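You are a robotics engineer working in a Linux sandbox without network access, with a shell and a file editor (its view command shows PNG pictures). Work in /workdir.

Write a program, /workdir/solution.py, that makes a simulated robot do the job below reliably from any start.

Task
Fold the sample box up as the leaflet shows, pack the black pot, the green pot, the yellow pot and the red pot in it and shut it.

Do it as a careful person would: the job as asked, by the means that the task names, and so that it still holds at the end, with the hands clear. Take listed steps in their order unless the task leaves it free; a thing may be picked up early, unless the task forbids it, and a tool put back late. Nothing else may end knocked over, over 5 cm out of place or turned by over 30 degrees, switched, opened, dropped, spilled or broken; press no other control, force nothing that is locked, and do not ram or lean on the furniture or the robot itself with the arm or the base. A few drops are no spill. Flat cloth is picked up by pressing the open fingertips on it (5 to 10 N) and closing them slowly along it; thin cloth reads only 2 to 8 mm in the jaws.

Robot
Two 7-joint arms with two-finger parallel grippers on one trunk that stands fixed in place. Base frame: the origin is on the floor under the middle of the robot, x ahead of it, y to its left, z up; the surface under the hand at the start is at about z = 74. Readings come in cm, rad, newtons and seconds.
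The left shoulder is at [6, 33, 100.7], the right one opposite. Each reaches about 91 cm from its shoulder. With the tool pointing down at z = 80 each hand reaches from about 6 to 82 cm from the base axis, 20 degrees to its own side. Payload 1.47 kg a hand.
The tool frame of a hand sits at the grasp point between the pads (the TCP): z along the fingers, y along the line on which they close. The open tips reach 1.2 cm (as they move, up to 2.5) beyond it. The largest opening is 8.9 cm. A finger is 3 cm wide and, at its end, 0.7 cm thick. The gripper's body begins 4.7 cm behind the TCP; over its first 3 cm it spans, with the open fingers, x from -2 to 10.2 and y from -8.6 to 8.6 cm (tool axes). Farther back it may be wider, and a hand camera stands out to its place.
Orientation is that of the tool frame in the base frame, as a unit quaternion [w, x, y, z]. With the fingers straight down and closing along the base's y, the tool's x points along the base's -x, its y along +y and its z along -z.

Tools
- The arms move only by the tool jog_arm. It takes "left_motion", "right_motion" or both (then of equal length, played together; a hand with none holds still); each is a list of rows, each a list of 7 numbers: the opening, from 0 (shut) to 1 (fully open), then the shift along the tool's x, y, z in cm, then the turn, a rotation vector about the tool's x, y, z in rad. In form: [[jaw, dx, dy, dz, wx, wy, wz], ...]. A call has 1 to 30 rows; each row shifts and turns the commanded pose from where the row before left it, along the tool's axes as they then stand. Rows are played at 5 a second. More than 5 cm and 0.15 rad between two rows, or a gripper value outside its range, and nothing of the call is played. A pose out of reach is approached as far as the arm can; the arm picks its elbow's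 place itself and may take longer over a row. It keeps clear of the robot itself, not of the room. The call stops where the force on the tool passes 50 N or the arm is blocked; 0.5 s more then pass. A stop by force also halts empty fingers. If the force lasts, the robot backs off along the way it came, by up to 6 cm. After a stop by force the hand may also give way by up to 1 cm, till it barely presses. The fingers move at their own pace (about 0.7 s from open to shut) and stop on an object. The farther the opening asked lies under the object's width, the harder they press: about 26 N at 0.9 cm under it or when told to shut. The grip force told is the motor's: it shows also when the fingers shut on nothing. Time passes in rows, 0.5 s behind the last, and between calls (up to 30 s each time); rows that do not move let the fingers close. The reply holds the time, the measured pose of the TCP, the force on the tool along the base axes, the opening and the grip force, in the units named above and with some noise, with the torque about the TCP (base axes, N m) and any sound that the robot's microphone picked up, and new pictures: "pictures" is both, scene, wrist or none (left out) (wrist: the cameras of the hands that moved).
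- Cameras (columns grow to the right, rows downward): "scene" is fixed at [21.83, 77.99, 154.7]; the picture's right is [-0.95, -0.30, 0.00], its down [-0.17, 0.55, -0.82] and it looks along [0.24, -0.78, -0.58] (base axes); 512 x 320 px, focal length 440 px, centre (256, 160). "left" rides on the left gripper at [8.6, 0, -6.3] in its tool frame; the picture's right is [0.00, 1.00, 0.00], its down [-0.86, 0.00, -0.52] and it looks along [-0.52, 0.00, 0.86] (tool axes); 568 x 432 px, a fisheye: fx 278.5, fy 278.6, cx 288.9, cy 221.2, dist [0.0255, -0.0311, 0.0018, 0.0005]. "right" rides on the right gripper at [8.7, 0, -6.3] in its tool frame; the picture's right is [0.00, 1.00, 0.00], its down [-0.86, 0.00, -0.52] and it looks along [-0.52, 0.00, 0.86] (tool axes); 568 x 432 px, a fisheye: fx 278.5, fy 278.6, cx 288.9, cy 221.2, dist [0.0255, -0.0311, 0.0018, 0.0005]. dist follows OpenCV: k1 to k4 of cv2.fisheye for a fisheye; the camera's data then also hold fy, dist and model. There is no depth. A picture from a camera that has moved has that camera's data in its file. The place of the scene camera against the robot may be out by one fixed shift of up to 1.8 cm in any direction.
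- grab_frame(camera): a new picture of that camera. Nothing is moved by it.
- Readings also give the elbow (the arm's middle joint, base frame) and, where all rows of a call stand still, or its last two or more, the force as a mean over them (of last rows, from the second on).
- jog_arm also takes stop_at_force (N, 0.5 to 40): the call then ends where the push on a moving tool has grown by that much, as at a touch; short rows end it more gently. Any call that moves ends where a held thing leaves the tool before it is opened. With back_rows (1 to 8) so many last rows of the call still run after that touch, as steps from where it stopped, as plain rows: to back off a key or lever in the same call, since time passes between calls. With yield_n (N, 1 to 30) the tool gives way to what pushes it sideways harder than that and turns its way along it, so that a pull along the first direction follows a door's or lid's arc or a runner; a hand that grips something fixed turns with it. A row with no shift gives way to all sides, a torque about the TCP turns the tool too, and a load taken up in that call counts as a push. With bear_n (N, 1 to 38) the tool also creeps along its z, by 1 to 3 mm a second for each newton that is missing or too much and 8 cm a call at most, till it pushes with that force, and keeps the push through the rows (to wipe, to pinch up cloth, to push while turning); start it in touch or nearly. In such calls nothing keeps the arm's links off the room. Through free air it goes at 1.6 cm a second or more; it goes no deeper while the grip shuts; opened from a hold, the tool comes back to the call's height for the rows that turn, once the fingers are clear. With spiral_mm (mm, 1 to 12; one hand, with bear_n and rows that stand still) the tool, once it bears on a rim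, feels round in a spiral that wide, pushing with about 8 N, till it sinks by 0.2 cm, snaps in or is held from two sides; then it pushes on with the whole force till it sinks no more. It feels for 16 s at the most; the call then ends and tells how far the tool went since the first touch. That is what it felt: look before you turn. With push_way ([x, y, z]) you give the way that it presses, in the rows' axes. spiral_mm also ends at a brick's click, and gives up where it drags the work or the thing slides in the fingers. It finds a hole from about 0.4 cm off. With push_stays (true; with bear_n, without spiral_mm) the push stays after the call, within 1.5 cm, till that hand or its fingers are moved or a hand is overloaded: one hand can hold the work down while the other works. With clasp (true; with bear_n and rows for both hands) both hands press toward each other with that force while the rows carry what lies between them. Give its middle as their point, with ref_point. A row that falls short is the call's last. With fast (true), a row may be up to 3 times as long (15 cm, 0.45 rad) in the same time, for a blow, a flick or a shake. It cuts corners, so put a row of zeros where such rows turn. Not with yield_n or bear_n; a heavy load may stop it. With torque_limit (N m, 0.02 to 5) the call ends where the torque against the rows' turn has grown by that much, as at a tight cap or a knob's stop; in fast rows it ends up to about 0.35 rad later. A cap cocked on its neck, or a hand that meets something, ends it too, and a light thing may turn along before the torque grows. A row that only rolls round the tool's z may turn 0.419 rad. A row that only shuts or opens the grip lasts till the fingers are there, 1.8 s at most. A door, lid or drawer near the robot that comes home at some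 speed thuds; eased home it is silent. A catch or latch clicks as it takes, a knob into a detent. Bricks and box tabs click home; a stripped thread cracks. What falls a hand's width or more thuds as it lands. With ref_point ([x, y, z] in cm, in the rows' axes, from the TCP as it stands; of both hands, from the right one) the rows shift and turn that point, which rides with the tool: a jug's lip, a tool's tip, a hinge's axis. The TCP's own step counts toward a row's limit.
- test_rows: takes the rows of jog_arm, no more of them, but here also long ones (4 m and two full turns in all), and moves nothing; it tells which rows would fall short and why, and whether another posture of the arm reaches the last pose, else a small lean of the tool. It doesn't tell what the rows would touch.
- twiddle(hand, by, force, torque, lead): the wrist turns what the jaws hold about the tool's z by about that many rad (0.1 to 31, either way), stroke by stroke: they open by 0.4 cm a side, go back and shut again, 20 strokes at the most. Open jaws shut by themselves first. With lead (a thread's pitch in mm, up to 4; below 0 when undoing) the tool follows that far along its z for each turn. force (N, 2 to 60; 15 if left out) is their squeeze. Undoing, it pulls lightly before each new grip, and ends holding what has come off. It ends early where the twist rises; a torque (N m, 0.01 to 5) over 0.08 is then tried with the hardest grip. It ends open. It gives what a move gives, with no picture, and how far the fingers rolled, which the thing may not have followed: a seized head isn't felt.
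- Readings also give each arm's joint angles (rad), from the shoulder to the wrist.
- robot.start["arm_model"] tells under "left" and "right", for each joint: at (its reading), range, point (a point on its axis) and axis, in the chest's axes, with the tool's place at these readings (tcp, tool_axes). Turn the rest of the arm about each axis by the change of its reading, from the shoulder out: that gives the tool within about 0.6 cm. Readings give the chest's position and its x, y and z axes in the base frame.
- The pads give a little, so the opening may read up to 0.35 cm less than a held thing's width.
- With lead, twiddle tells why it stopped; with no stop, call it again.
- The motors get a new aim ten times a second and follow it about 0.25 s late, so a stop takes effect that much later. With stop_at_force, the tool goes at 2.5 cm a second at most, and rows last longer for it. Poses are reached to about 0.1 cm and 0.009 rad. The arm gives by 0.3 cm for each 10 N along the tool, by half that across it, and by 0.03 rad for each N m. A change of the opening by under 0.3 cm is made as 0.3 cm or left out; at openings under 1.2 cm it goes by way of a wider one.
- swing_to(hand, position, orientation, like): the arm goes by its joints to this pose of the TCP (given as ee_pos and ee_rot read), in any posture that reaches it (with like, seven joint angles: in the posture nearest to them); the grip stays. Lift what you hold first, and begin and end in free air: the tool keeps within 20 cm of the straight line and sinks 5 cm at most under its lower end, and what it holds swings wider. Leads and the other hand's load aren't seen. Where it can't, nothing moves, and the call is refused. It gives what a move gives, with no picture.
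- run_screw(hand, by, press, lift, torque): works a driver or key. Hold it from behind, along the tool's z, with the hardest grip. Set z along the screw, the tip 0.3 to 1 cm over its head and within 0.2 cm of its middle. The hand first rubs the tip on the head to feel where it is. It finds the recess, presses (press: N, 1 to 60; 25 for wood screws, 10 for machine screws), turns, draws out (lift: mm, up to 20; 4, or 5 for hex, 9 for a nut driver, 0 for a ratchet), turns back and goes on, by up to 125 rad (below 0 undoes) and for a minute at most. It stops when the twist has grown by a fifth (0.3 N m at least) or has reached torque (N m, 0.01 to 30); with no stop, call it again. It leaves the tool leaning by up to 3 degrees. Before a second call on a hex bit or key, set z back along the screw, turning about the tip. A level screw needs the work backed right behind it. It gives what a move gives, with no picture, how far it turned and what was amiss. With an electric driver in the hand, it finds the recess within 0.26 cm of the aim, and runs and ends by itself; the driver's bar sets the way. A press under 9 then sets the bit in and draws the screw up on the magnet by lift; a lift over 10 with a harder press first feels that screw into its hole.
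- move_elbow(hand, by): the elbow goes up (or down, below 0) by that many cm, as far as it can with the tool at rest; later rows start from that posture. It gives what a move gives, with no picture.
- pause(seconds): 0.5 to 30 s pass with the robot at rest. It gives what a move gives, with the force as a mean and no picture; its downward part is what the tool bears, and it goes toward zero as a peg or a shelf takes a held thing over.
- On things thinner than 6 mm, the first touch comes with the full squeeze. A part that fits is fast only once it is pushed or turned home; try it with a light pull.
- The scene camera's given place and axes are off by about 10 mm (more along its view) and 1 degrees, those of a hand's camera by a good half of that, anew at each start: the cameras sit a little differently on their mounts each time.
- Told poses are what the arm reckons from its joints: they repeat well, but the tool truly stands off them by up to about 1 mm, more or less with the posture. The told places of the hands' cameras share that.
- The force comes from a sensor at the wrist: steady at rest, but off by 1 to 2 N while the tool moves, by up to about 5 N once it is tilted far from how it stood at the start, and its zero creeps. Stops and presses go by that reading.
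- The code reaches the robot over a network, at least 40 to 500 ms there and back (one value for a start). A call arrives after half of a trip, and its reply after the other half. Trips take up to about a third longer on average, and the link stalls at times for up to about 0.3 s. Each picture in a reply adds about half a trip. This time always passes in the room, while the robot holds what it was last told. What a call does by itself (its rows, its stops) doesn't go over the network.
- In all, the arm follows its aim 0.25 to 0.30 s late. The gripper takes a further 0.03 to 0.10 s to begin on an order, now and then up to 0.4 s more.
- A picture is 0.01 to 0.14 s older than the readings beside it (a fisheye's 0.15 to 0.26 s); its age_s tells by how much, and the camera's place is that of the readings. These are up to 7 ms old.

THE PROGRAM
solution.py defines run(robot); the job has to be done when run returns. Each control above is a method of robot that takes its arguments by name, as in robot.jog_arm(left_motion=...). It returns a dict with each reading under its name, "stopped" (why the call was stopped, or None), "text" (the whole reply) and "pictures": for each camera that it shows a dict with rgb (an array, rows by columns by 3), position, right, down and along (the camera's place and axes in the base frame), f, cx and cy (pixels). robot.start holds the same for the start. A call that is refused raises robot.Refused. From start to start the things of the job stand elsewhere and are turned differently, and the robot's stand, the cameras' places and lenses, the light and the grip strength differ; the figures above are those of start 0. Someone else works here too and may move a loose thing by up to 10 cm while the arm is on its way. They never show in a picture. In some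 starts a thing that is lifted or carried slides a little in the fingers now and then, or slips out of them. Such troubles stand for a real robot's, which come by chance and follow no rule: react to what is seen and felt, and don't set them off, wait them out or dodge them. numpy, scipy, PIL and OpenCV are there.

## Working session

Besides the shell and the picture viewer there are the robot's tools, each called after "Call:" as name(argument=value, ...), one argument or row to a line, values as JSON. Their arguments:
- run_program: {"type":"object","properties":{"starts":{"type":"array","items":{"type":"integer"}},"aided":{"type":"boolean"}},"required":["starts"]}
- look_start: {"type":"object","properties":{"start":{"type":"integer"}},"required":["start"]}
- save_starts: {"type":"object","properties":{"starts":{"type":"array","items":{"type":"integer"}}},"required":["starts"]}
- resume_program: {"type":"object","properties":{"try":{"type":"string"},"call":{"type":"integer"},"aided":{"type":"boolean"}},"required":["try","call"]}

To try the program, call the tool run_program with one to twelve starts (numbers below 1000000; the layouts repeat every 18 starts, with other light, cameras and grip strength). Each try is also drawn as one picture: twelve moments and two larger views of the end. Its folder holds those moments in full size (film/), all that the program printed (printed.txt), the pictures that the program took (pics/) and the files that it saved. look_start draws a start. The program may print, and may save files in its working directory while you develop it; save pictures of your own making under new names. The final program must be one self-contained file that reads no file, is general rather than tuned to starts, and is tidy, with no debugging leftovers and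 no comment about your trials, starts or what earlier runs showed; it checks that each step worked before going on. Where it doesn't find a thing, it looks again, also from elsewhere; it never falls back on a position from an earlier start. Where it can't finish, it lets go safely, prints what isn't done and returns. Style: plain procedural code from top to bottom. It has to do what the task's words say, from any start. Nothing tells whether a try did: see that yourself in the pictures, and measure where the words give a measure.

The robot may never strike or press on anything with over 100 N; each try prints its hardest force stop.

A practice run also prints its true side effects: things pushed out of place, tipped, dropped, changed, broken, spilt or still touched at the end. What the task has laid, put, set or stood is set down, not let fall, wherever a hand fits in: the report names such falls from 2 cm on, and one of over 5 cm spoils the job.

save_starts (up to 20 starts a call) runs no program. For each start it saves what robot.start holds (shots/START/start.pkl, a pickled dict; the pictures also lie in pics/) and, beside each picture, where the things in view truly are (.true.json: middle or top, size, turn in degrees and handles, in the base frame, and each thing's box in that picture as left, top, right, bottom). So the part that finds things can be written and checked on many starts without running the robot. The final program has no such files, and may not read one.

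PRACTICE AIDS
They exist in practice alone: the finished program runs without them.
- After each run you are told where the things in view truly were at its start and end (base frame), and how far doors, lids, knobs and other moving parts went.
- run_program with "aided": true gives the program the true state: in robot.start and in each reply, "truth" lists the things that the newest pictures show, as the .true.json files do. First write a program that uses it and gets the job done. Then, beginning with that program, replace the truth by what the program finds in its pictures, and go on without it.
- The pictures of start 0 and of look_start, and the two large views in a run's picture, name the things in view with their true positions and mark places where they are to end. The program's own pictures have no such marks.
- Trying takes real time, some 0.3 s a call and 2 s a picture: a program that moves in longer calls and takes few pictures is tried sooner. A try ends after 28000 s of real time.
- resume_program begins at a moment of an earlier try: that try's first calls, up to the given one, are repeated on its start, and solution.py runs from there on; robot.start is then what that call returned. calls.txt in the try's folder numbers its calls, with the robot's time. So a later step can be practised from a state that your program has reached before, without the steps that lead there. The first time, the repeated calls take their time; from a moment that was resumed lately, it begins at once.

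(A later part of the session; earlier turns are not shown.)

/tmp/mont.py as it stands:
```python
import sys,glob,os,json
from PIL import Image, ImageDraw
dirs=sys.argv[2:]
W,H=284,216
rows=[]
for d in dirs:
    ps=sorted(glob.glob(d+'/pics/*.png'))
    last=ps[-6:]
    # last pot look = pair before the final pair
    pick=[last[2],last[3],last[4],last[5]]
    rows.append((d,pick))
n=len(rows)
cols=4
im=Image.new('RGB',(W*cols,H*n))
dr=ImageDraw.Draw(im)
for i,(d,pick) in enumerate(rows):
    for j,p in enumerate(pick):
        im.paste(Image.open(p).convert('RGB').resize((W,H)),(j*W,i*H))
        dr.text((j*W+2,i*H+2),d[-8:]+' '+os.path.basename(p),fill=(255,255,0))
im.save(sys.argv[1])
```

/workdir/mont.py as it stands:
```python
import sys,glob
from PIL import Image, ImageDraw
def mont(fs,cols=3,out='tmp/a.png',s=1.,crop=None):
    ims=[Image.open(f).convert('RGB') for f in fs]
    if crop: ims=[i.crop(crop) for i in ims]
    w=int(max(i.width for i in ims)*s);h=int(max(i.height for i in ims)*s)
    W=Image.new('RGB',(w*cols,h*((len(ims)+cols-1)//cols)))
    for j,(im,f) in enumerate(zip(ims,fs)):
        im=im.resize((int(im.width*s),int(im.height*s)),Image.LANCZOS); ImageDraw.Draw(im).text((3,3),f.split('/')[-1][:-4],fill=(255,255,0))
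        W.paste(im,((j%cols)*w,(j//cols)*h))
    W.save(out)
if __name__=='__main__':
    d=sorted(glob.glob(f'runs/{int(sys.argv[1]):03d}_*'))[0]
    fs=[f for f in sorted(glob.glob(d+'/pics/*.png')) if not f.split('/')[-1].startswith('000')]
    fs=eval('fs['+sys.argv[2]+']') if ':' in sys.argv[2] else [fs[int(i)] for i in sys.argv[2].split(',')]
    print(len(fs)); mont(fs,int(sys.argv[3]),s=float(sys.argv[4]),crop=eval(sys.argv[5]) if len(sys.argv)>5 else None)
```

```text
truly, at the start (base frame, cm): sample box middle [36.5, 7.3, 74.1], turned -9.0 degrees; black pot middle [56.6, 15.7, 75.2], turned -123.0 degrees; sample box inside top [36.6, 7.5, 74.3], turned -9.0 degrees; green pot middle [62.5, 5.8, 75.2], turned 178.0 degrees; yellow pot middle [63.5, 27.3, 75.2], turned 17.0 degrees; red pot middle [59.7, -6.1, 75.2], turned 116.0 degrees; sample box right front ear middle [45.3, -5.5, 74.1], turned to -0.0 degrees (shut 90.0, open 0.0); sample box right side middle [47.1, 5.6, 74.1], turned to -0.0 degrees (shut 90.0, open 0.0); sample box front wall middle [34.7, -3.8, 74.1], turned to -0.0 degrees (shut 90.0, open 0.0); sample box wall top middle [34.3, -6.6, 74.1], turned to -0.0 degrees (shut 90.0, open 0.0); sample box inner wall middle [33.8, -9.4, 74.1], turned to -0.0 degrees (shut 90.0, open 0.0); sample box lid flap middle [41.7, 39.1, 74.1], turned to 0.0 degrees (shut 90.0, open 0.0); sample box right lid wing middle [49.7, 27.7, 74.1], turned to 0.0 degrees (shut 90.0, open 0.0); sample box lid middle [40.1, 29.0, 74.1], turned to 0.0 degrees (shut 90.0, open 0.0); sample box leaflet middle [77.2, 1.4, 87.3], turned -87.0 degrees; sample box right back ear middle [48.9, 16.6, 74.1], turned to 0.0 degrees (shut 90.0, open 0.0)
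truly, at the end (base frame, cm): sample box inside top [39.9, -1.8, 74.3], turned 0.0 degrees; sample box wall top middle [39.9, -10.3, 79.3], turned to 88.3 degrees (shut 90.0, open 0.0); sample box front wall middle [39.9, -10.7, 76.7], turned to 89.4 degrees (shut 90.0, open 0.0); sample box inner wall middle [39.9, -10.0, 76.8], turned to 90.9 degrees (shut 90.0, open 0.0); sample box lid flap middle [39.9, -9.5, 76.5], turned to 85.2 degrees (shut 90.0, open 0.0); sample box lid middle [39.9, -1.3, 78.9], turned to 94.5 degrees (shut 90.0, open 0.0); sample box left lid wing middle [32.3, -1.5, 76.9], turned to 93.9 degrees (shut 90.0, open 0.0); sample box left side middle [31.7, -2.0, 76.7], turned to 89.7 degrees (shut 90.0, open 0.0); sample box right lid wing middle [47.5, -1.5, 76.9], turned to 93.1 degrees (shut 90.0, open 0.0); sample box right side middle [48.1, -2.0, 76.7], turned to 89.7 degrees (shut 90.0, open 0.0); sample box back wall middle [39.9, 6.8, 76.7], turned to 87.8 degrees (shut 90.0, open 0.0)
truly, parts that move: sample box right front ear turns from 90 (shut) to 0 (open) degrees: -0 at the start, -24.6 to 163.3 on the way, 89.6 at the end; sample box right side turns from 90 (shut) to 0 (open) degrees: -0 at the start, -0 to 145 on the way, 89.7 at the end; sample box front wall turns from 90 (shut) to 0 (open) degrees: -0 at the start, -0.2 to 90.6 on the way, 89.4 at the end; sample box wall top turns from 90 (shut) to 0 (open) degrees: -0 at the start, -0 to 90 on the way, 88.3 at the end; sample box inner wall turns from 90 (shut) to 0 (open) degrees: -0 at the start, -0 to 128.7 on the way, 90.9 at the end; sample box lid flap turns from 90 (shut) to 0 (open) degrees: 0 at the start, 0 to 122.4 on the way, 85.2 at the end; sample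 box right lid wing turns from 90 (shut) to 0 (open) degrees: 0 at the start, 0 to 162.1 on the way, 93.1 at the end; sample box lid turns from 90 (shut) to 0 (open) degrees: 0 at the start, -0.3 to 94.5 on the way, 94.5 at the end
The box is folded, packed and shut.

start 520: the program ran to its end; ended at 944 s after 354 calls; force stops 0; side effects: none; picture: runs/084_start520/film.png
truly, at the start (base frame, cm): sample box middle [50.8, -6.3, 74.1], turned 13.0 degrees; black pot middle [65.7, 23.7, 75.2], turned -81.0 degrees; sample box inside top [50.7, -6.1, 74.3], turned 13.0 degrees; green pot middle [69.6, 4.1, 75.2], turned -91.0 degrees; yellow pot middle [73.1, -9.9, 75.2], turned -38.0 degrees; red pot middle [76.0, -18.0, 75.2], turned -143.0 degrees; sample box left front ear middle [43.0, -19.7, 74.1], turned to -0.0 degrees (shut 90.0, open 0.0); sample box left side middle [40.3, -8.7, 74.1], turned to -0.0 degrees (shut 90.0, open 0.0); sample box front wall middle [53.4, -17.2, 74.1], turned to -0.0 degrees (shut 90.0, open 0.0); sample box wall top middle [54.0, -20.0, 74.1], turned to -0.0 degrees (shut 90.0, open 0.0); sample box inner wall middle [54.7, -22.8, 74.1], turned to -0.0 degrees (shut 90.0, open 0.0); sample box left back ear middle [37.8, 2.1, 74.1], turned to 0.0 degrees (shut 90.0, open 0.0); sample box right front ear middle [63.8, -14.7, 74.1], turned to -0.0 degrees (shut 90.0, open 0.0); sample box back wall middle [48.2, 4.7, 74.1], turned to -0.0 degrees (shut 90.0, open 0.0); sample box right side middle [61.2, -3.8, 74.1], turned to -0.0 degrees (shut 90.0, open 0.0); packed column middle [53.5, 96.3, 80.6], turned -90.0 degrees
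truly, at the end (base frame, cm): sample box inside top [48.8, -7.5, 74.3], turned 0.0 degrees; sample box wall top middle [48.8, -16.0, 79.3], turned to 88.3 degrees (shut 90.0, open 0.0); sample box front wall middle [48.8, -16.4, 76.7], turned to 89.4 degrees (shut 90.0, open 0.0); sample box inner wall middle [48.8, -15.7, 76.8], turned to 90.9 degrees (shut 90.0, open 0.0); sample box lid flap middle [48.8, -15.2, 76.5], turned to 85.1 degrees (shut 90.0, open 0.0); sample box lid middle [48.8, -7.0, 78.9], turned to 94.6 degrees (shut 90.0, open 0.0); sample box left lid wing middle [41.2, -7.3, 76.9], turned to 92.0 degrees (shut 90.0, open 0.0); sample box left side middle [40.6, -7.7, 76.7], turned to 89.7 degrees (shut 90.0, open 0.0); sample box right lid wing middle [56.3, -7.2, 76.9], turned to 95.4 degrees (shut 90.0, open 0.0); sample box right side middle [57.0, -7.7, 76.7], turned to 89.7 degrees (shut 90.0, open 0.0); sample box back wall middle [48.8, 1.1, 76.7], turned to 87.7 degrees (shut 90.0, open 0.0)
truly, parts that move: sample box left front ear turns from 90 (shut) to 0 (open) degrees: -0 at the start, -25.1 to 163.2 on the way, 89.6 at the end; sample box left side turns from 90 (shut) to 0 (open) degrees: -0 at the start, -0.1 to 145.2 on the way, 89.7 at the end; sample box front wall turns from 90 (shut) to 0 (open) degrees: -0 at the start, -0.1 to 90.5 on the way, 89.4 at the end; sample box wall top turns from 90 (shut) to 0 (open) degrees: -0 at the start, -0.1 to 90 on the way, 88.3 at the end; sample box inner wall turns from 90 (shut) to 0 (open) degrees: -0 at the start, -0 to 129.7 on the way, 90.9 at the end; sample box left back ear turns from 90 (shut) to 0 (open) degrees: 0 at the start, -25.1 to 162.6 on the way, 90.9 at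 the end; sample box right front ear turns from 90 (shut) to 0 (open) degrees: -0 at the start, -21.4 to 162.3 on the way, 89.6 at the end; sample box back wall turns from 90 (shut) to 0 (open) degrees: -0 at the start, -1.1 to 90.5 on the way, 87.7 at the end
pack_pot: the black pot was not caught
The box is folded, packed and shut.

start 521: the program ran to its end; ended at 902 s after 368 calls; force stops 0; side effects: none; picture: runs/084_start521/film.png
truly, at the start (base frame, cm): sample box middle [44.5, -11.1, 74.1], turned 153.0 degrees; black pot middle [51.6, 14.6, 75.2], turned -137.0 degrees; sample box inside top [44.4, -11.2, 74.3], turned 153.0 degrees; green pot middle [66.6, -2.3, 75.2], turned 9.0 degrees; yellow pot middle [47.0, 28.6, 75.2], turned 152.0 degrees; red pot middle [65.7, -13.6, 75.2], turned 30.0 degrees; sample box inner wall middle [52.1, 4.1, 74.1], turned to -0.0 degrees (shut 90.0, open 0.0); sample box right front ear middle [40.0, 3.8, 74.1], turned to -0.0 degrees (shut 90.0, open 0.0); sample box wall top middle [50.8, 1.5, 74.1], turned to -0.0 degrees (shut 90.0, open 0.0); sample box back wall middle [39.5, -21.1, 74.1], turned to -0.0 degrees (shut 90.0, open 0.0); sample box left side middle [54.1, -15.9, 74.1], turned to -0.0 degrees (shut 90.0, open 0.0); sample box front wall middle [49.6, -1.0, 74.1], turned to -0.0 degrees (shut 90.0, open 0.0); sample box left back ear middle [49.1, -25.9, 74.1], turned to 0.0 degrees (shut 90.0, open 0.0); sample box right side middle [34.9, -6.3, 74.1], turned to -0.0 degrees (shut 90.0, open 0.0); sample box right back ear middle [30.0, -16.3, 74.1], turned to 0.0 degrees (shut 90.0, open 0.0); sample box left front ear middle [59.1, -5.8, 74.1], turned to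 -0.0 degrees (shut 90.0, open 0.0)
truly, at the end (base frame, cm): sample box inside top [38.9, 5.9, 74.3], turned -179.0 degrees; sample box wall top middle [38.7, 14.4, 79.3], turned to 87.9 degrees (shut 90.0, open 0.0); sample box front wall middle [38.7, 14.7, 76.7], turned to 89.4 degrees (shut 90.0, open 0.0); sample box inner wall middle [38.7, 14.0, 76.8], turned to 91.3 degrees (shut 90.0, open 0.0); sample box lid flap middle [38.7, 13.6, 76.5], turned to 85.1 degrees (shut 90.0, open 0.0); sample box lid middle [38.9, 5.4, 78.9], turned to 94.6 degrees (shut 90.0, open 0.0); sample box right lid wing middle [31.3, 5.5, 76.9], turned to 92.9 degrees (shut 90.0, open 0.0); sample box right side middle [30.7, 5.9, 76.7], turned to 89.7 degrees (shut 90.0, open 0.0); sample box left lid wing middle [46.5, 5.7, 76.9], turned to 93.8 degrees (shut 90.0, open 0.0); sample box left side middle [47.1, 6.2, 76.7], turned to 89.7 degrees (shut 90.0, open 0.0); sample box back wall middle [39.1, -2.7, 76.7], turned to 87.7 degrees (shut 90.0, open 0.0)
truly, parts that move: sample box inner wall turns from 90 (shut) to 0 (open) degrees: -0 at the start, -0 to 128.7 on the way, 91.3 at the end; sample box right front ear turns from 90 (shut) to 0 (open) degrees: -0 at the start, -19.2 to 164.4 on the way, 89.6 at the end; sample box wall top turns from 90 (shut) to 0 (open) degrees: -0 at the start, -0.1 to 89.6 on the way, 87.9 at the end; sample box back wall turns from 90 (shut) to 0 (open) degrees: -0 at the start, -0.9 to 90.5 on the way, 87.7 at the end; sample box left side turns from 90 (shut) to 0 (open) degrees: -0 at the start, -0 to 145.6 on the way, 89.7 at the end; sample box front wall turns from 90 (shut) to 0 (open) degrees: -0 at the start, -0.1 to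 90.6 on the way, 89.4 at the end; sample box left back ear turns from 90 (shut) to 0 (open) degrees: 0 at the start, -26.3 to 162.9 on the way, 90.6 at the end; sample box right side turns from 90 (shut) to 0 (open) degrees: -0 at the start, -0.1 to 143 on the way, 89.7 at the end
The box is folded, packed and shut.

start 7001: the program ran to its end; ended at 990 s after 369 calls; force stops 0; side effects: none; picture: runs/084_start7001/film.png
truly, at the start (base frame, cm): sample box middle [44.5, -11.1, 74.1], turned 153.0 degrees; black pot middle [51.6, 14.6, 75.2], turned -137.0 degrees; sample box inside top [44.4, -11.2, 74.3], turned 153.0 degrees; green pot middle [66.6, -2.3, 75.2], turned 9.0 degrees; yellow pot middle [47.0, 28.6, 75.2], turned 152.0 degrees; red pot middle [65.7, -13.6, 75.2], turned 30.0 degrees; sample box back wall middle [39.5, -21.1, 74.1], turned to -0.0 degrees (shut 90.0, open 0.0); sample box left side middle [54.1, -15.9, 74.1], turned to -0.0 degrees (shut 90.0, open 0.0); sample box left back ear middle [49.1, -25.9, 74.1], turned to 0.0 degrees (shut 90.0, open 0.0); sample box inner wall middle [52.1, 4.1, 74.1], turned to -0.0 degrees (shut 90.0, open 0.0); sample box right side middle [34.9, -6.3, 74.1], turned to -0.0 degrees (shut 90.0, open 0.0); sample box right back ear middle [30.0, -16.3, 74.1], turned to 0.0 degrees (shut 90.0, open 0.0); sample box wall top middle [50.8, 1.5, 74.1], turned to -0.0 degrees (shut 90.0, open 0.0); sample box right front ear middle [40.0, 3.8, 74.1], turned to -0.0 degrees (shut 90.0, open 0.0); sample box lid middle [34.7, -30.7, 74.1], turned to 0.0 degrees (shut 90.0, open 0.0); sample box front wall middle [49.6, -1.0, 74.1], turned to -0.0 degrees (shut 90.0,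 open 0.0)
truly, at the end (base frame, cm): sample box inside top [39.4, 5.6, 74.3], turned -180.0 degrees; sample box wall top middle [39.3, 14.2, 79.3], turned to 88.2 degrees (shut 90.0, open 0.0); sample box front wall middle [39.3, 14.5, 76.7], turned to 89.4 degrees (shut 90.0, open 0.0); sample box inner wall middle [39.3, 13.8, 76.8], turned to 91.0 degrees (shut 90.0, open 0.0); sample box lid flap middle [39.3, 13.3, 76.5], turned to 85.1 degrees (shut 90.0, open 0.0); sample box lid middle [39.4, 5.1, 78.9], turned to 94.6 degrees (shut 90.0, open 0.0); sample box right side middle [31.2, 5.7, 76.7], turned to 89.7 degrees (shut 90.0, open 0.0); sample box left lid wing middle [46.9, 5.4, 76.9], turned to 95.0 degrees (shut 90.0, open 0.0); sample box left side middle [47.5, 5.9, 76.7], turned to 89.7 degrees (shut 90.0, open 0.0); sample box back wall middle [39.4, -3.0, 76.7], turned to 87.7 degrees (shut 90.0, open 0.0)
truly, parts that move: sample box back wall turns from 90 (shut) to 0 (open) degrees: -0 at the start, -1 to 90.5 on the way, 87.7 at the end; sample box left side turns from 90 (shut) to 0 (open) degrees: -0 at the start, -0 to 146 on the way, 89.7 at the end; sample box left back ear turns from 90 (shut) to 0 (open) degrees: 0 at the start, -27.4 to 162.4 on the way, 90.8 at the end; sample box inner wall turns from 90 (shut) to 0 (open) degrees: -0 at the start, -0 to 130.6 on the way, 91 at the end; sample box right side turns from 90 (shut) to 0 (open) degrees: -0 at the start, -0.1 to 143.9 on the way, 89.7 at the end; sample box right back ear turns from 90 (shut) to 0 (open) degrees: 0 at the start, -21.8 to 164.1 on the way, 91.8 at the end; sample box wall top turns from 90 (shut) to 0 (open) degrees: -0 at the start, -0 to 90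 on the way, 88.2 at the end; sample box right front ear turns from 90 (shut) to 0 (open) degrees: -0 at the start, -21.8 to 164.6 on the way, 89.6 at the end
The box is folded, packed and shut.

start 23457: the program ran to its end; ended at 996 s after 368 calls; force stops 0; side effects: none; picture: runs/084_start23457/film.png
truly, at the start (base frame, cm): sample box middle [35.7, -0.2, 74.1], turned -160.0 degrees; black pot middle [55.9, 1.4, 75.2], turned 150.0 degrees; sample box inside top [35.7, -0.4, 74.3], turned -160.0 degrees; green pot middle [58.6, 11.6, 75.2], turned -14.0 degrees; yellow pot middle [54.5, 21.3, 75.2], turned 19.0 degrees; red pot middle [58.2, -12.2, 75.2], turned 171.0 degrees; sample box left front ear middle [41.8, 14.0, 74.1], turned to -0.0 degrees (shut 90.0, open 0.0); sample box lid middle [43.2, -20.8, 74.1], turned to 0.0 degrees (shut 90.0, open 0.0); sample box back wall middle [39.5, -10.8, 74.1], turned to -0.0 degrees (shut 90.0, open 0.0); sample box wall top middle [30.8, 13.0, 74.1], turned to -0.0 degrees (shut 90.0, open 0.0); sample box inner wall middle [29.8, 15.7, 74.1], turned to -0.0 degrees (shut 90.0, open 0.0); sample box left lid wing middle [52.4, -17.8, 74.1], turned to 0.0 degrees (shut 90.0, open 0.0); sample box front wall middle [31.8, 10.3, 74.1], turned to -0.0 degrees (shut 90.0, open 0.0); sample box left side middle [45.7, 3.5, 74.1], turned to -0.0 degrees (shut 90.0, open 0.0); sample box right lid wing middle [34.3, -24.5, 74.1], turned to 0.0 degrees (shut 90.0, open 0.0); sample box left back ear middle [49.6, -7.0, 74.1], turned to 0.0 degrees (shut 90.0, open 0.0)
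truly, at the end (base frame, cm): sample box inside top [39.8, 1.6, 74.3], turned -179.0 degrees; sample box wall top middle [39.7, 10.1, 79.3], turned to 87.4 degrees (shut 90.0, open 0.0); sample box front wall middle [39.7, 10.4, 76.7], turned to 89.4 degrees (shut 90.0, open 0.0); sample box inner wall middle [39.7, 9.7, 76.8], turned to 91.8 degrees (shut 90.0, open 0.0); sample box lid flap middle [39.7, 9.2, 76.5], turned to 85.1 degrees (shut 90.0, open 0.0); sample box lid middle [39.8, 1.0, 78.9], turned to 94.6 degrees (shut 90.0, open 0.0); sample box right lid wing middle [32.2, 1.1, 76.9], turned to 91.3 degrees (shut 90.0, open 0.0); sample box right side middle [31.7, 1.6, 76.7], turned to 89.7 degrees (shut 90.0, open 0.0); sample box left lid wing middle [47.4, 1.4, 76.9], turned to 94.6 degrees (shut 90.0, open 0.0); sample box left side middle [48.0, 1.9, 76.7], turned to 89.7 degrees (shut 90.0, open 0.0); sample box back wall middle [40.0, -7.0, 76.7], turned to 87.7 degrees (shut 90.0, open 0.0); sample box leaflet middle [73.8, 9.3, 87.3], turned -90.0 degrees
truly, parts that move: sample box left front ear turns from 90 (shut) to 0 (open) degrees: -0 at the start, -26.7 to 159.8 on the way, 89.6 at the end; sample box lid turns from 90 (shut) to 0 (open) degrees: 0 at the start, -0.3 to 94.6 on the way, 94.6 at the end; sample box back wall turns from 90 (shut) to 0 (open) degrees: -0 at the start, -1.1 to 90.5 on the way, 87.7 at the end; sample box wall top turns from 90 (shut) to 0 (open) degrees: -0 at the start, -0.5 to 89.2 on the way, 87.4 at the end; sample box inner wall turns from 90 (shut) to 0 (open) degrees: -0 at the start, -0 to 128.3 on the way, 91.8 at the end; sample box left lid wing turns from 90 (shut) to 0 (open) degrees: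 0 at the start, 0 to 164.1 on the way, 94.6 at the end; sample box front wall turns from 90 (shut) to 0 (open) degrees: -0 at the start, -0.2 to 90.5 on the way, 89.4 at the end; sample box left side turns from 90 (shut) to 0 (open) degrees: -0 at the start, -0 to 145.7 on the way, 89.7 at the end
The box is folded, packed and shut.

start 88812: the program ran to its end; ended at 1010 s after 362 calls; force stops 0; side effects: none; picture: runs/084_start88812/film.png
truly, at the start (base frame, cm): sample box middle [45.7, -18.5, 74.1], turned -165.0 degrees; black pot middle [66.4, -24.6, 75.2], turned 146.0 degrees; sample box inside top [45.8, -18.6, 74.3], turned -165.0 degrees; green pot middle [64.5, 5.4, 75.2], turned -21.0 degrees; yellow pot middle [66.0, -0.9, 75.2], turned -92.0 degrees; red pot middle [62.6, -13.9, 75.2], turned -84.0 degrees; sample box lid middle [51.5, -39.6, 74.1], turned to 0.0 degrees (shut 90.0, open 0.0); sample box back wall middle [48.7, -29.3, 74.1], turned to -0.0 degrees (shut 90.0, open 0.0); sample box left lid wing middle [60.9, -37.4, 74.1], turned to 0.0 degrees (shut 90.0, open 0.0); sample box right lid wing middle [42.2, -42.5, 74.1], turned to 0.0 degrees (shut 90.0, open 0.0); sample box left back ear middle [59.0, -26.5, 74.1], turned to 0.0 degrees (shut 90.0, open 0.0); sample box right back ear middle [38.3, -32.0, 74.1], turned to 0.0 degrees (shut 90.0, open 0.0); sample box lid flap middle [54.1, -49.5, 74.1], turned to 0.0 degrees (shut 90.0, open 0.0); sample box inner wall middle [41.3, -2.1, 74.1], turned to -0.0 degrees (shut 90.0, open 0.0); sample box wall top middle [42.0, -4.8, 74.1], turned to -0.0 degrees (shut 90.0, open 0.0); sample box left front ear middle [53.1, -4.8, 74.1], turned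 to -0.0 degrees (shut 90.0, open 0.0)
truly, at the end (base frame, cm): sample box inside top [44.3, 5.9, 74.3], turned -179.0 degrees; sample box wall top middle [44.2, 14.4, 79.3], turned to 87.2 degrees (shut 90.0, open 0.0); sample box front wall middle [44.1, 14.7, 76.7], turned to 89.4 degrees (shut 90.0, open 0.0); sample box inner wall middle [44.2, 14.0, 76.8], turned to 92.0 degrees (shut 90.0, open 0.0); sample box lid flap middle [44.2, 13.6, 76.5], turned to 85.2 degrees (shut 90.0, open 0.0); sample box lid middle [44.3, 5.4, 78.9], turned to 94.6 degrees (shut 90.0, open 0.0); sample box right lid wing middle [36.8, 5.5, 76.9], turned to 94.2 degrees (shut 90.0, open 0.0); sample box right side middle [36.2, 5.9, 76.7], turned to 89.7 degrees (shut 90.0, open 0.0); sample box left lid wing middle [51.9, 5.7, 76.9], turned to 94.6 degrees (shut 90.0, open 0.0); sample box left side middle [52.5, 6.2, 76.7], turned to 89.7 degrees (shut 90.0, open 0.0); sample box back wall middle [44.5, -2.7, 76.7], turned to 87.7 degrees (shut 90.0, open 0.0)
truly, parts that move: sample box lid turns from 90 (shut) to 0 (open) degrees: 0 at the start, -0.4 to 94.6 on the way, 94.6 at the end; sample box back wall turns from 90 (shut) to 0 (open) degrees: -0 at the start, -0.7 to 90.5 on the way, 87.7 at the end; sample box left lid wing turns from 90 (shut) to 0 (open) degrees: 0 at the start, 0 to 163.6 on the way, 94.6 at the end; sample box right lid wing turns from 90 (shut) to 0 (open) degrees: 0 at the start, -0.1 to 162.8 on the way, 94.2 at the end; sample box left back ear turns from 90 (shut) to 0 (open) degrees: 0 at the start, -27.1 to 164.1 on the way, 92 at the end; sample box right back ear turns from 90 (shut) to 0 (open) degrees: 0 at the start, -22.5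 to 163 on the way, 91.4 at the end; sample box lid flap turns from 90 (shut) to 0 (open) degrees: 0 at the start, 0 to 123.3 on the way, 85.2 at the end; sample box inner wall turns from 90 (shut) to 0 (open) degrees: -0 at the start, -0 to 131.4 on the way, 92 at the end
The box is folded, packed and shut.

start 314159: the program ran to its end; ended at 1010 s after 355 calls; force stops 0; side effects: none; picture: runs/084_start314159/film.png
truly, at the start (base frame, cm): sample box middle [44.7, -10.9, 74.1], turned 10.0 degrees; black pot middle [58.7, -27.6, 75.2], turned -53.0 degrees; sample box inside top [44.7, -10.7, 74.3], turned 10.0 degrees; green pot middle [63.7, -5.5, 75.2], turned -119.0 degrees; yellow pot middle [67.7, -15.5, 75.2], turned -81.0 degrees; red pot middle [63.7, 9.7, 75.2], turned 36.0 degrees; sample box right lid wing middle [50.2, 12.7, 74.1], turned to 0.0 degrees (shut 90.0, open 0.0); sample box lid middle [40.8, 10.7, 74.1], turned to 0.0 degrees (shut 90.0, open 0.0); sample box lid flap middle [38.9, 20.7, 74.1], turned to 0.0 degrees (shut 90.0, open 0.0); sample box right back ear middle [53.2, 2.0, 74.1], turned to 0.0 degrees (shut 90.0, open 0.0); sample box back wall middle [42.7, 0.1, 74.1], turned to -0.0 degrees (shut 90.0, open 0.0); sample box left lid wing middle [31.2, 9.2, 74.1], turned to 0.0 degrees (shut 90.0, open 0.0); sample box wall top middle [47.3, -24.8, 74.1], turned to -0.0 degrees (shut 90.0, open 0.0); sample box front wall middle [46.7, -22.0, 74.1], turned to -0.0 degrees (shut 90.0, open 0.0); sample box left front ear middle [36.2, -23.9, 74.1], turned to -0.0 degrees (shut 90.0, open 0.0); sample box inner wall middle [47.8, -27.6, 74.1], turned to -0.0 degrees (shut 90.0, open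 0.0)
truly, at the end (base frame, cm): sample box inside top [43.9, -5.8, 74.3], turned 1.0 degrees; sample box wall top middle [44.0, -14.4, 79.3], turned to 85.0 degrees (shut 90.0, open 0.0); sample box front wall middle [44.0, -14.7, 76.7], turned to 89.5 degrees (shut 90.0, open 0.0); sample box inner wall middle [44.0, -14.0, 76.8], turned to 94.2 degrees (shut 90.0, open 0.0); sample box lid flap middle [44.0, -13.5, 76.5], turned to 85.1 degrees (shut 90.0, open 0.0); sample box lid middle [43.9, -5.3, 78.9], turned to 94.6 degrees (shut 90.0, open 0.0); sample box left side middle [35.7, -6.1, 76.7], turned to 89.7 degrees (shut 90.0, open 0.0); sample box right lid wing middle [51.5, -5.4, 76.9], turned to 92.9 degrees (shut 90.0, open 0.0); sample box right side middle [52.0, -5.9, 76.7], turned to 89.7 degrees (shut 90.0, open 0.0); sample box back wall middle [43.7, 2.8, 76.7], turned to 87.7 degrees (shut 90.0, open 0.0)
truly, parts that move: sample box right lid wing turns from 90 (shut) to 0 (open) degrees: 0 at the start, 0 to 160.5 on the way, 92.9 at the end; sample box lid turns from 90 (shut) to 0 (open) degrees: 0 at the start, -0.7 to 94.6 on the way, 94.6 at the end; sample box lid flap turns from 90 (shut) to 0 (open) degrees: 0 at the start, 0 to 121.5 on the way, 85.1 at the end; sample box right back ear turns from 90 (shut) to 0 (open) degrees: 0 at the start, -24.2 to 162.1 on the way, 91 at the end; sample box back wall turns from 90 (shut) to 0 (open) degrees: -0 at the start, -1.1 to 90.5 on the way, 87.7 at the end; sample box left lid wing turns from 90 (shut) to 0 (open) degrees: 0 at the start, -0.1 to 160.4 on the way, 92.8 at the end; sample box wall top turns from 90 (shut) to 0 (open) degrees: -0 at the start, -0 to 86.8 on the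 way, 85 at the end; sample box front wall turns from 90 (shut) to 0 (open) degrees: -0 at the start, -0.1 to 90.5 on the way, 89.5 at the end
The box is folded, packed and shut.

start 650003: the program ran to its end; ended at 1045 s after 358 calls; force stops 0; side effects: none; picture: runs/084_start650003/film.png
truly, at the start (base frame, cm): sample box middle [44.7, -10.9, 74.1], turned 10.0 degrees; black pot middle [58.7, -27.6, 75.2], turned -53.0 degrees; sample box inside top [44.7, -10.7, 74.3], turned 10.0 degrees; green pot middle [63.7, -5.5, 75.2], turned -119.0 degrees; yellow pot middle [67.7, -15.5, 75.2], turned -81.0 degrees; red pot middle [63.7, 9.7, 75.2], turned 36.0 degrees; sample box left front ear middle [36.2, -23.9, 74.1], turned to -0.0 degrees (shut 90.0, open 0.0); sample box lid middle [40.8, 10.7, 74.1], turned to 0.0 degrees (shut 90.0, open 0.0); sample box wall top middle [47.3, -24.8, 74.1], turned to -0.0 degrees (shut 90.0, open 0.0); sample box front wall middle [46.7, -22.0, 74.1], turned to -0.0 degrees (shut 90.0, open 0.0); sample box inner wall middle [47.8, -27.6, 74.1], turned to -0.0 degrees (shut 90.0, open 0.0); sample box left lid wing middle [31.2, 9.2, 74.1], turned to 0.0 degrees (shut 90.0, open 0.0); sample box back wall middle [42.7, 0.1, 74.1], turned to -0.0 degrees (shut 90.0, open 0.0); sample box left side middle [34.2, -12.8, 74.1], turned to -0.0 degrees (shut 90.0, open 0.0); sample box lid flap middle [38.9, 20.7, 74.1], turned to 0.0 degrees (shut 90.0, open 0.0); sample box left back ear middle [32.2, -1.8, 74.1], turned to 0.0 degrees (shut 90.0, open 0.0)
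truly, at the end (base frame, cm): sample box inside top [44.0, -5.7, 74.3], turned -1.0 degrees; sample box wall top middle [43.9, -14.3, 79.3], turned to 87.5 degrees (shut 90.0, open 0.0); sample box front wall middle [43.9, -14.6, 76.7], turned to 89.4 degrees (shut 90.0, open 0.0); sample box inner wall middle [43.9, -13.9, 76.8], turned to 91.7 degrees (shut 90.0, open 0.0); sample box lid flap middle [43.9, -13.4, 76.5], turned to 85.4 degrees (shut 90.0, open 0.0); sample box lid middle [44.0, -5.2, 78.9], turned to 94.4 degrees (shut 90.0, open 0.0); sample box left lid wing middle [36.5, -5.4, 76.9], turned to 94.3 degrees (shut 90.0, open 0.0); sample box left side middle [35.8, -5.8, 76.7], turned to 89.7 degrees (shut 90.0, open 0.0); sample box right lid wing middle [51.6, -5.6, 76.9], turned to 94.6 degrees (shut 90.0, open 0.0); sample box right side middle [52.2, -6.0, 76.7], turned to 89.7 degrees (shut 90.0, open 0.0); sample box back wall middle [44.1, 2.8, 76.7], turned to 87.9 degrees (shut 90.0, open 0.0)
truly, parts that move: sample box left front ear turns from 90 (shut) to 0 (open) degrees: -0 at the start, -19.9 to 163.2 on the way, 89.6 at the end; sample box lid turns from 90 (shut) to 0 (open) degrees: 0 at the start, -0.4 to 94.4 on the way, 94.4 at the end; sample box wall top turns from 90 (shut) to 0 (open) degrees: -0 at the start, -0 to 89.4 on the way, 87.5 at the end; sample box front wall turns from 90 (shut) to 0 (open) degrees: -0 at the start, -0.1 to 90.5 on the way, 89.4 at the end; sample box inner wall turns from 90 (shut) to 0 (open) degrees: -0 at the start, -0 to 129.9 on the way, 91.7 at the end; sample box left lid wing turns from 90 (shut) to 0 (open) degrees: 0 at the start, -0.2 to 162.4 on the way, 94.3 at the end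; sample box back wall turns from 90 (shut) to 0 (open) degrees: -0 at the start, -0.9 to 90.5 on the way, 87.9 at the end; sample box left side turns from 90 (shut) to 0 (open) degrees: -0 at the start, -0.1 to 143.2 on the way, 89.7 at the end
The box is folded, packed and shut.

start 999331: the program ran to its end; ended at 894 s after 360 calls; force stops 0; side effects: none; picture: runs/084_start999331/film.png
truly, at the start (base frame, cm): sample box middle [39.3, -18.8, 74.1], turned -7.0 degrees; black pot middle [58.4, -6.6, 75.2], turned 31.0 degrees; sample box inside top [39.4, -18.6, 74.3], turned -7.0 degrees; green pot middle [60.9, 0.4, 75.2], turned 147.0 degrees; yellow pot middle [58.0, 14.6, 75.2], turned 101.0 degrees; red pot middle [61.5, -19.0, 75.2], turned 117.0 degrees; sample box lid flap middle [43.0, 13.2, 74.1], turned to 0.0 degrees (shut 90.0, open 0.0); sample box front wall middle [38.1, -29.9, 74.1], turned to -0.0 degrees (shut 90.0, open 0.0); sample box wall top middle [37.7, -32.8, 74.1], turned to -0.0 degrees (shut 90.0, open 0.0); sample box lid middle [41.8, 3.0, 74.1], turned to 0.0 degrees (shut 90.0, open 0.0); sample box inner wall middle [37.4, -35.6, 74.1], turned to -0.0 degrees (shut 90.0, open 0.0); sample box left front ear middle [27.4, -28.7, 74.1], turned to -0.0 degrees (shut 90.0, open 0.0); sample box right front ear middle [48.7, -31.1, 74.1], turned to -0.0 degrees (shut 90.0, open 0.0); sample box right lid wing middle [51.5, 2.3, 74.1], turned to 0.0 degrees (shut 90.0, open 0.0); sample box left side middle [28.7, -17.5, 74.1], turned to -0.0 degrees (shut 90.0, open 0.0); sample box right side middle [50.0, -20.0, 74.1], turned to -0.0 degrees (shut 90.0, open 0.0)
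truly, at the end (base frame, cm): sample box inside top [39.6, -5.8, 74.3], turned 0.0 degrees; sample box wall top middle [39.7, -14.3, 79.3], turned to 88.2 degrees (shut 90.0, open 0.0); sample box front wall middle [39.7, -14.7, 76.7], turned to 89.4 degrees (shut 90.0, open 0.0); sample box inner wall middle [39.7, -13.9, 76.8], turned to 90.9 degrees (shut 90.0, open 0.0); sample box lid flap middle [39.7, -13.5, 76.5], turned to 85.2 degrees (shut 90.0, open 0.0); sample box lid middle [39.6, -5.3, 78.9], turned to 94.6 degrees (shut 90.0, open 0.0); sample box left lid wing middle [32.1, -5.6, 76.9], turned to 94.2 degrees (shut 90.0, open 0.0); sample box left side middle [31.5, -6.0, 76.7], turned to 89.7 degrees (shut 90.0, open 0.0); sample box right lid wing middle [47.2, -5.5, 76.9], turned to 93.4 degrees (shut 90.0, open 0.0); sample box right side middle [47.8, -5.9, 76.7], turned to 89.7 degrees (shut 90.0, open 0.0); sample box back wall middle [39.6, 2.8, 76.7], turned to 87.7 degrees (shut 90.0, open 0.0)
truly, parts that move: sample box lid flap turns from 90 (shut) to 0 (open) degrees: 0 at the start, 0 to 122.6 on the way, 85.2 at the end; sample box front wall turns from 90 (shut) to 0 (open) degrees: -0 at the start, -0.1 to 90.5 on the way, 89.4 at the end; sample box wall top turns from 90 (shut) to 0 (open) degrees: -0 at the start, -0 to 90.1 on the way, 88.2 at the end; sample box lid turns from 90 (shut) to 0 (open) degrees: 0 at the start, -0.3 to 94.6 on the way, 94.6 at the end; sample box inner wall turns from 90 (shut) to 0 (open) degrees: -0 at the start, -0 to 131.8 on the way, 90.9 at the end; sample box left front ear turns from 90 (shut) to 0 (open) degrees: -0 at the start, -21.5 to 162.6 on the way, 89.6 at the end; sample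 box right front ear turns from 90 (shut) to 0 (open) degrees: -0 at the start, -25.4 to 163.4 on the way, 89.6 at the end; sample box right lid wing turns from 90 (shut) to 0 (open) degrees: 0 at the start, 0 to 162.6 on the way, 93.4 at the end
The box is folded, packed and shut.
```

```bash
cd /workdir; python3 /tmp/mont.py /tmp/m1.png runs/084_start5{16,17,18,19,20,21}; python3 /tmp/mont.py /tmp/m2.png runs/084_start{7001,23457,88812,314159,650003,999331}; grep -n -i "force on the tool passed\|stopped" runs/084_start517/calls.txt | cut -c1-300 | head -20; head -70 runs/084_start517/calls.txt | cut -c1-220
```

```text
1 1.4 s jog_arm
2 2.9 s jog_arm
3 7.7 s swing_to
4 12.6 s swing_to
5 13.4 s swing_to
6 15.3 s jog_arm
7 15.4 s grab_frame
8 15.6 s grab_frame
9 19.5 s jog_arm
10 19.7 s grab_frame
11 19.9 s grab_frame
12 22.4 s jog_arm
13 23.5 s swing_to
14 25.8 s jog_arm
15 27.0 s jog_arm
16 30.3 s jog_arm
17 32.2 s jog_arm
18 35.1 s jog_arm
19 35.2 s grab_frame
20 35.4 s grab_frame
21 40.8 s jog_arm
22 41.8 s swing_to
23 41.9 s grab_frame
24 42.1 s grab_frame
25 45.0 s jog_arm
26 45.9 s swing_to
27 46.0 s grab_frame
28 46.2 s grab_frame
29 49.0 s jog_arm
30 51.6 s jog_arm
31 52.9 s jog_arm
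32 53.0 s grab_frame
33 54.9 s jog_arm
34 56.9 s jog_arm
35 58.8 s jog_arm
36 61.5 s jog_arm
37 63.9 s jog_arm
38 65.2 s jog_arm
39 66.5 s jog_arm
40 67.7 s jog_arm
41 69.0 s jog_arm
42 70.6 s jog_arm
43 72.1 s jog_arm
44 75.5 s jog_arm
45 76.4 s swing_to
46 76.5 s grab_frame
47 76.7 s grab_frame
48 79.2 s jog_arm
49 82.1 s jog_arm
50 82.2 s grab_frame
51 84.0 s jog_arm
52 86.1 s jog_arm
53 88.0 s jog_arm
54 89.9 s jog_arm
55 92.3 s jog_arm
56 93.6 s jog_arm
57 94.8 s jog_arm
58 96.1 s jog_arm
59 97.4 s jog_arm
60 99.0 s jog_arm
61 100.5 s jog_arm
62 104.2 s jog_arm
63 105.1 s swing_to
64 105.4 s grab_frame
65 105.6 s grab_frame
66 108.1 s jog_arm
67 111.6 s jog_arm
68 115.5 s jog_arm
69 117.6 s jog_arm
70 119.3 s jog_arm
```

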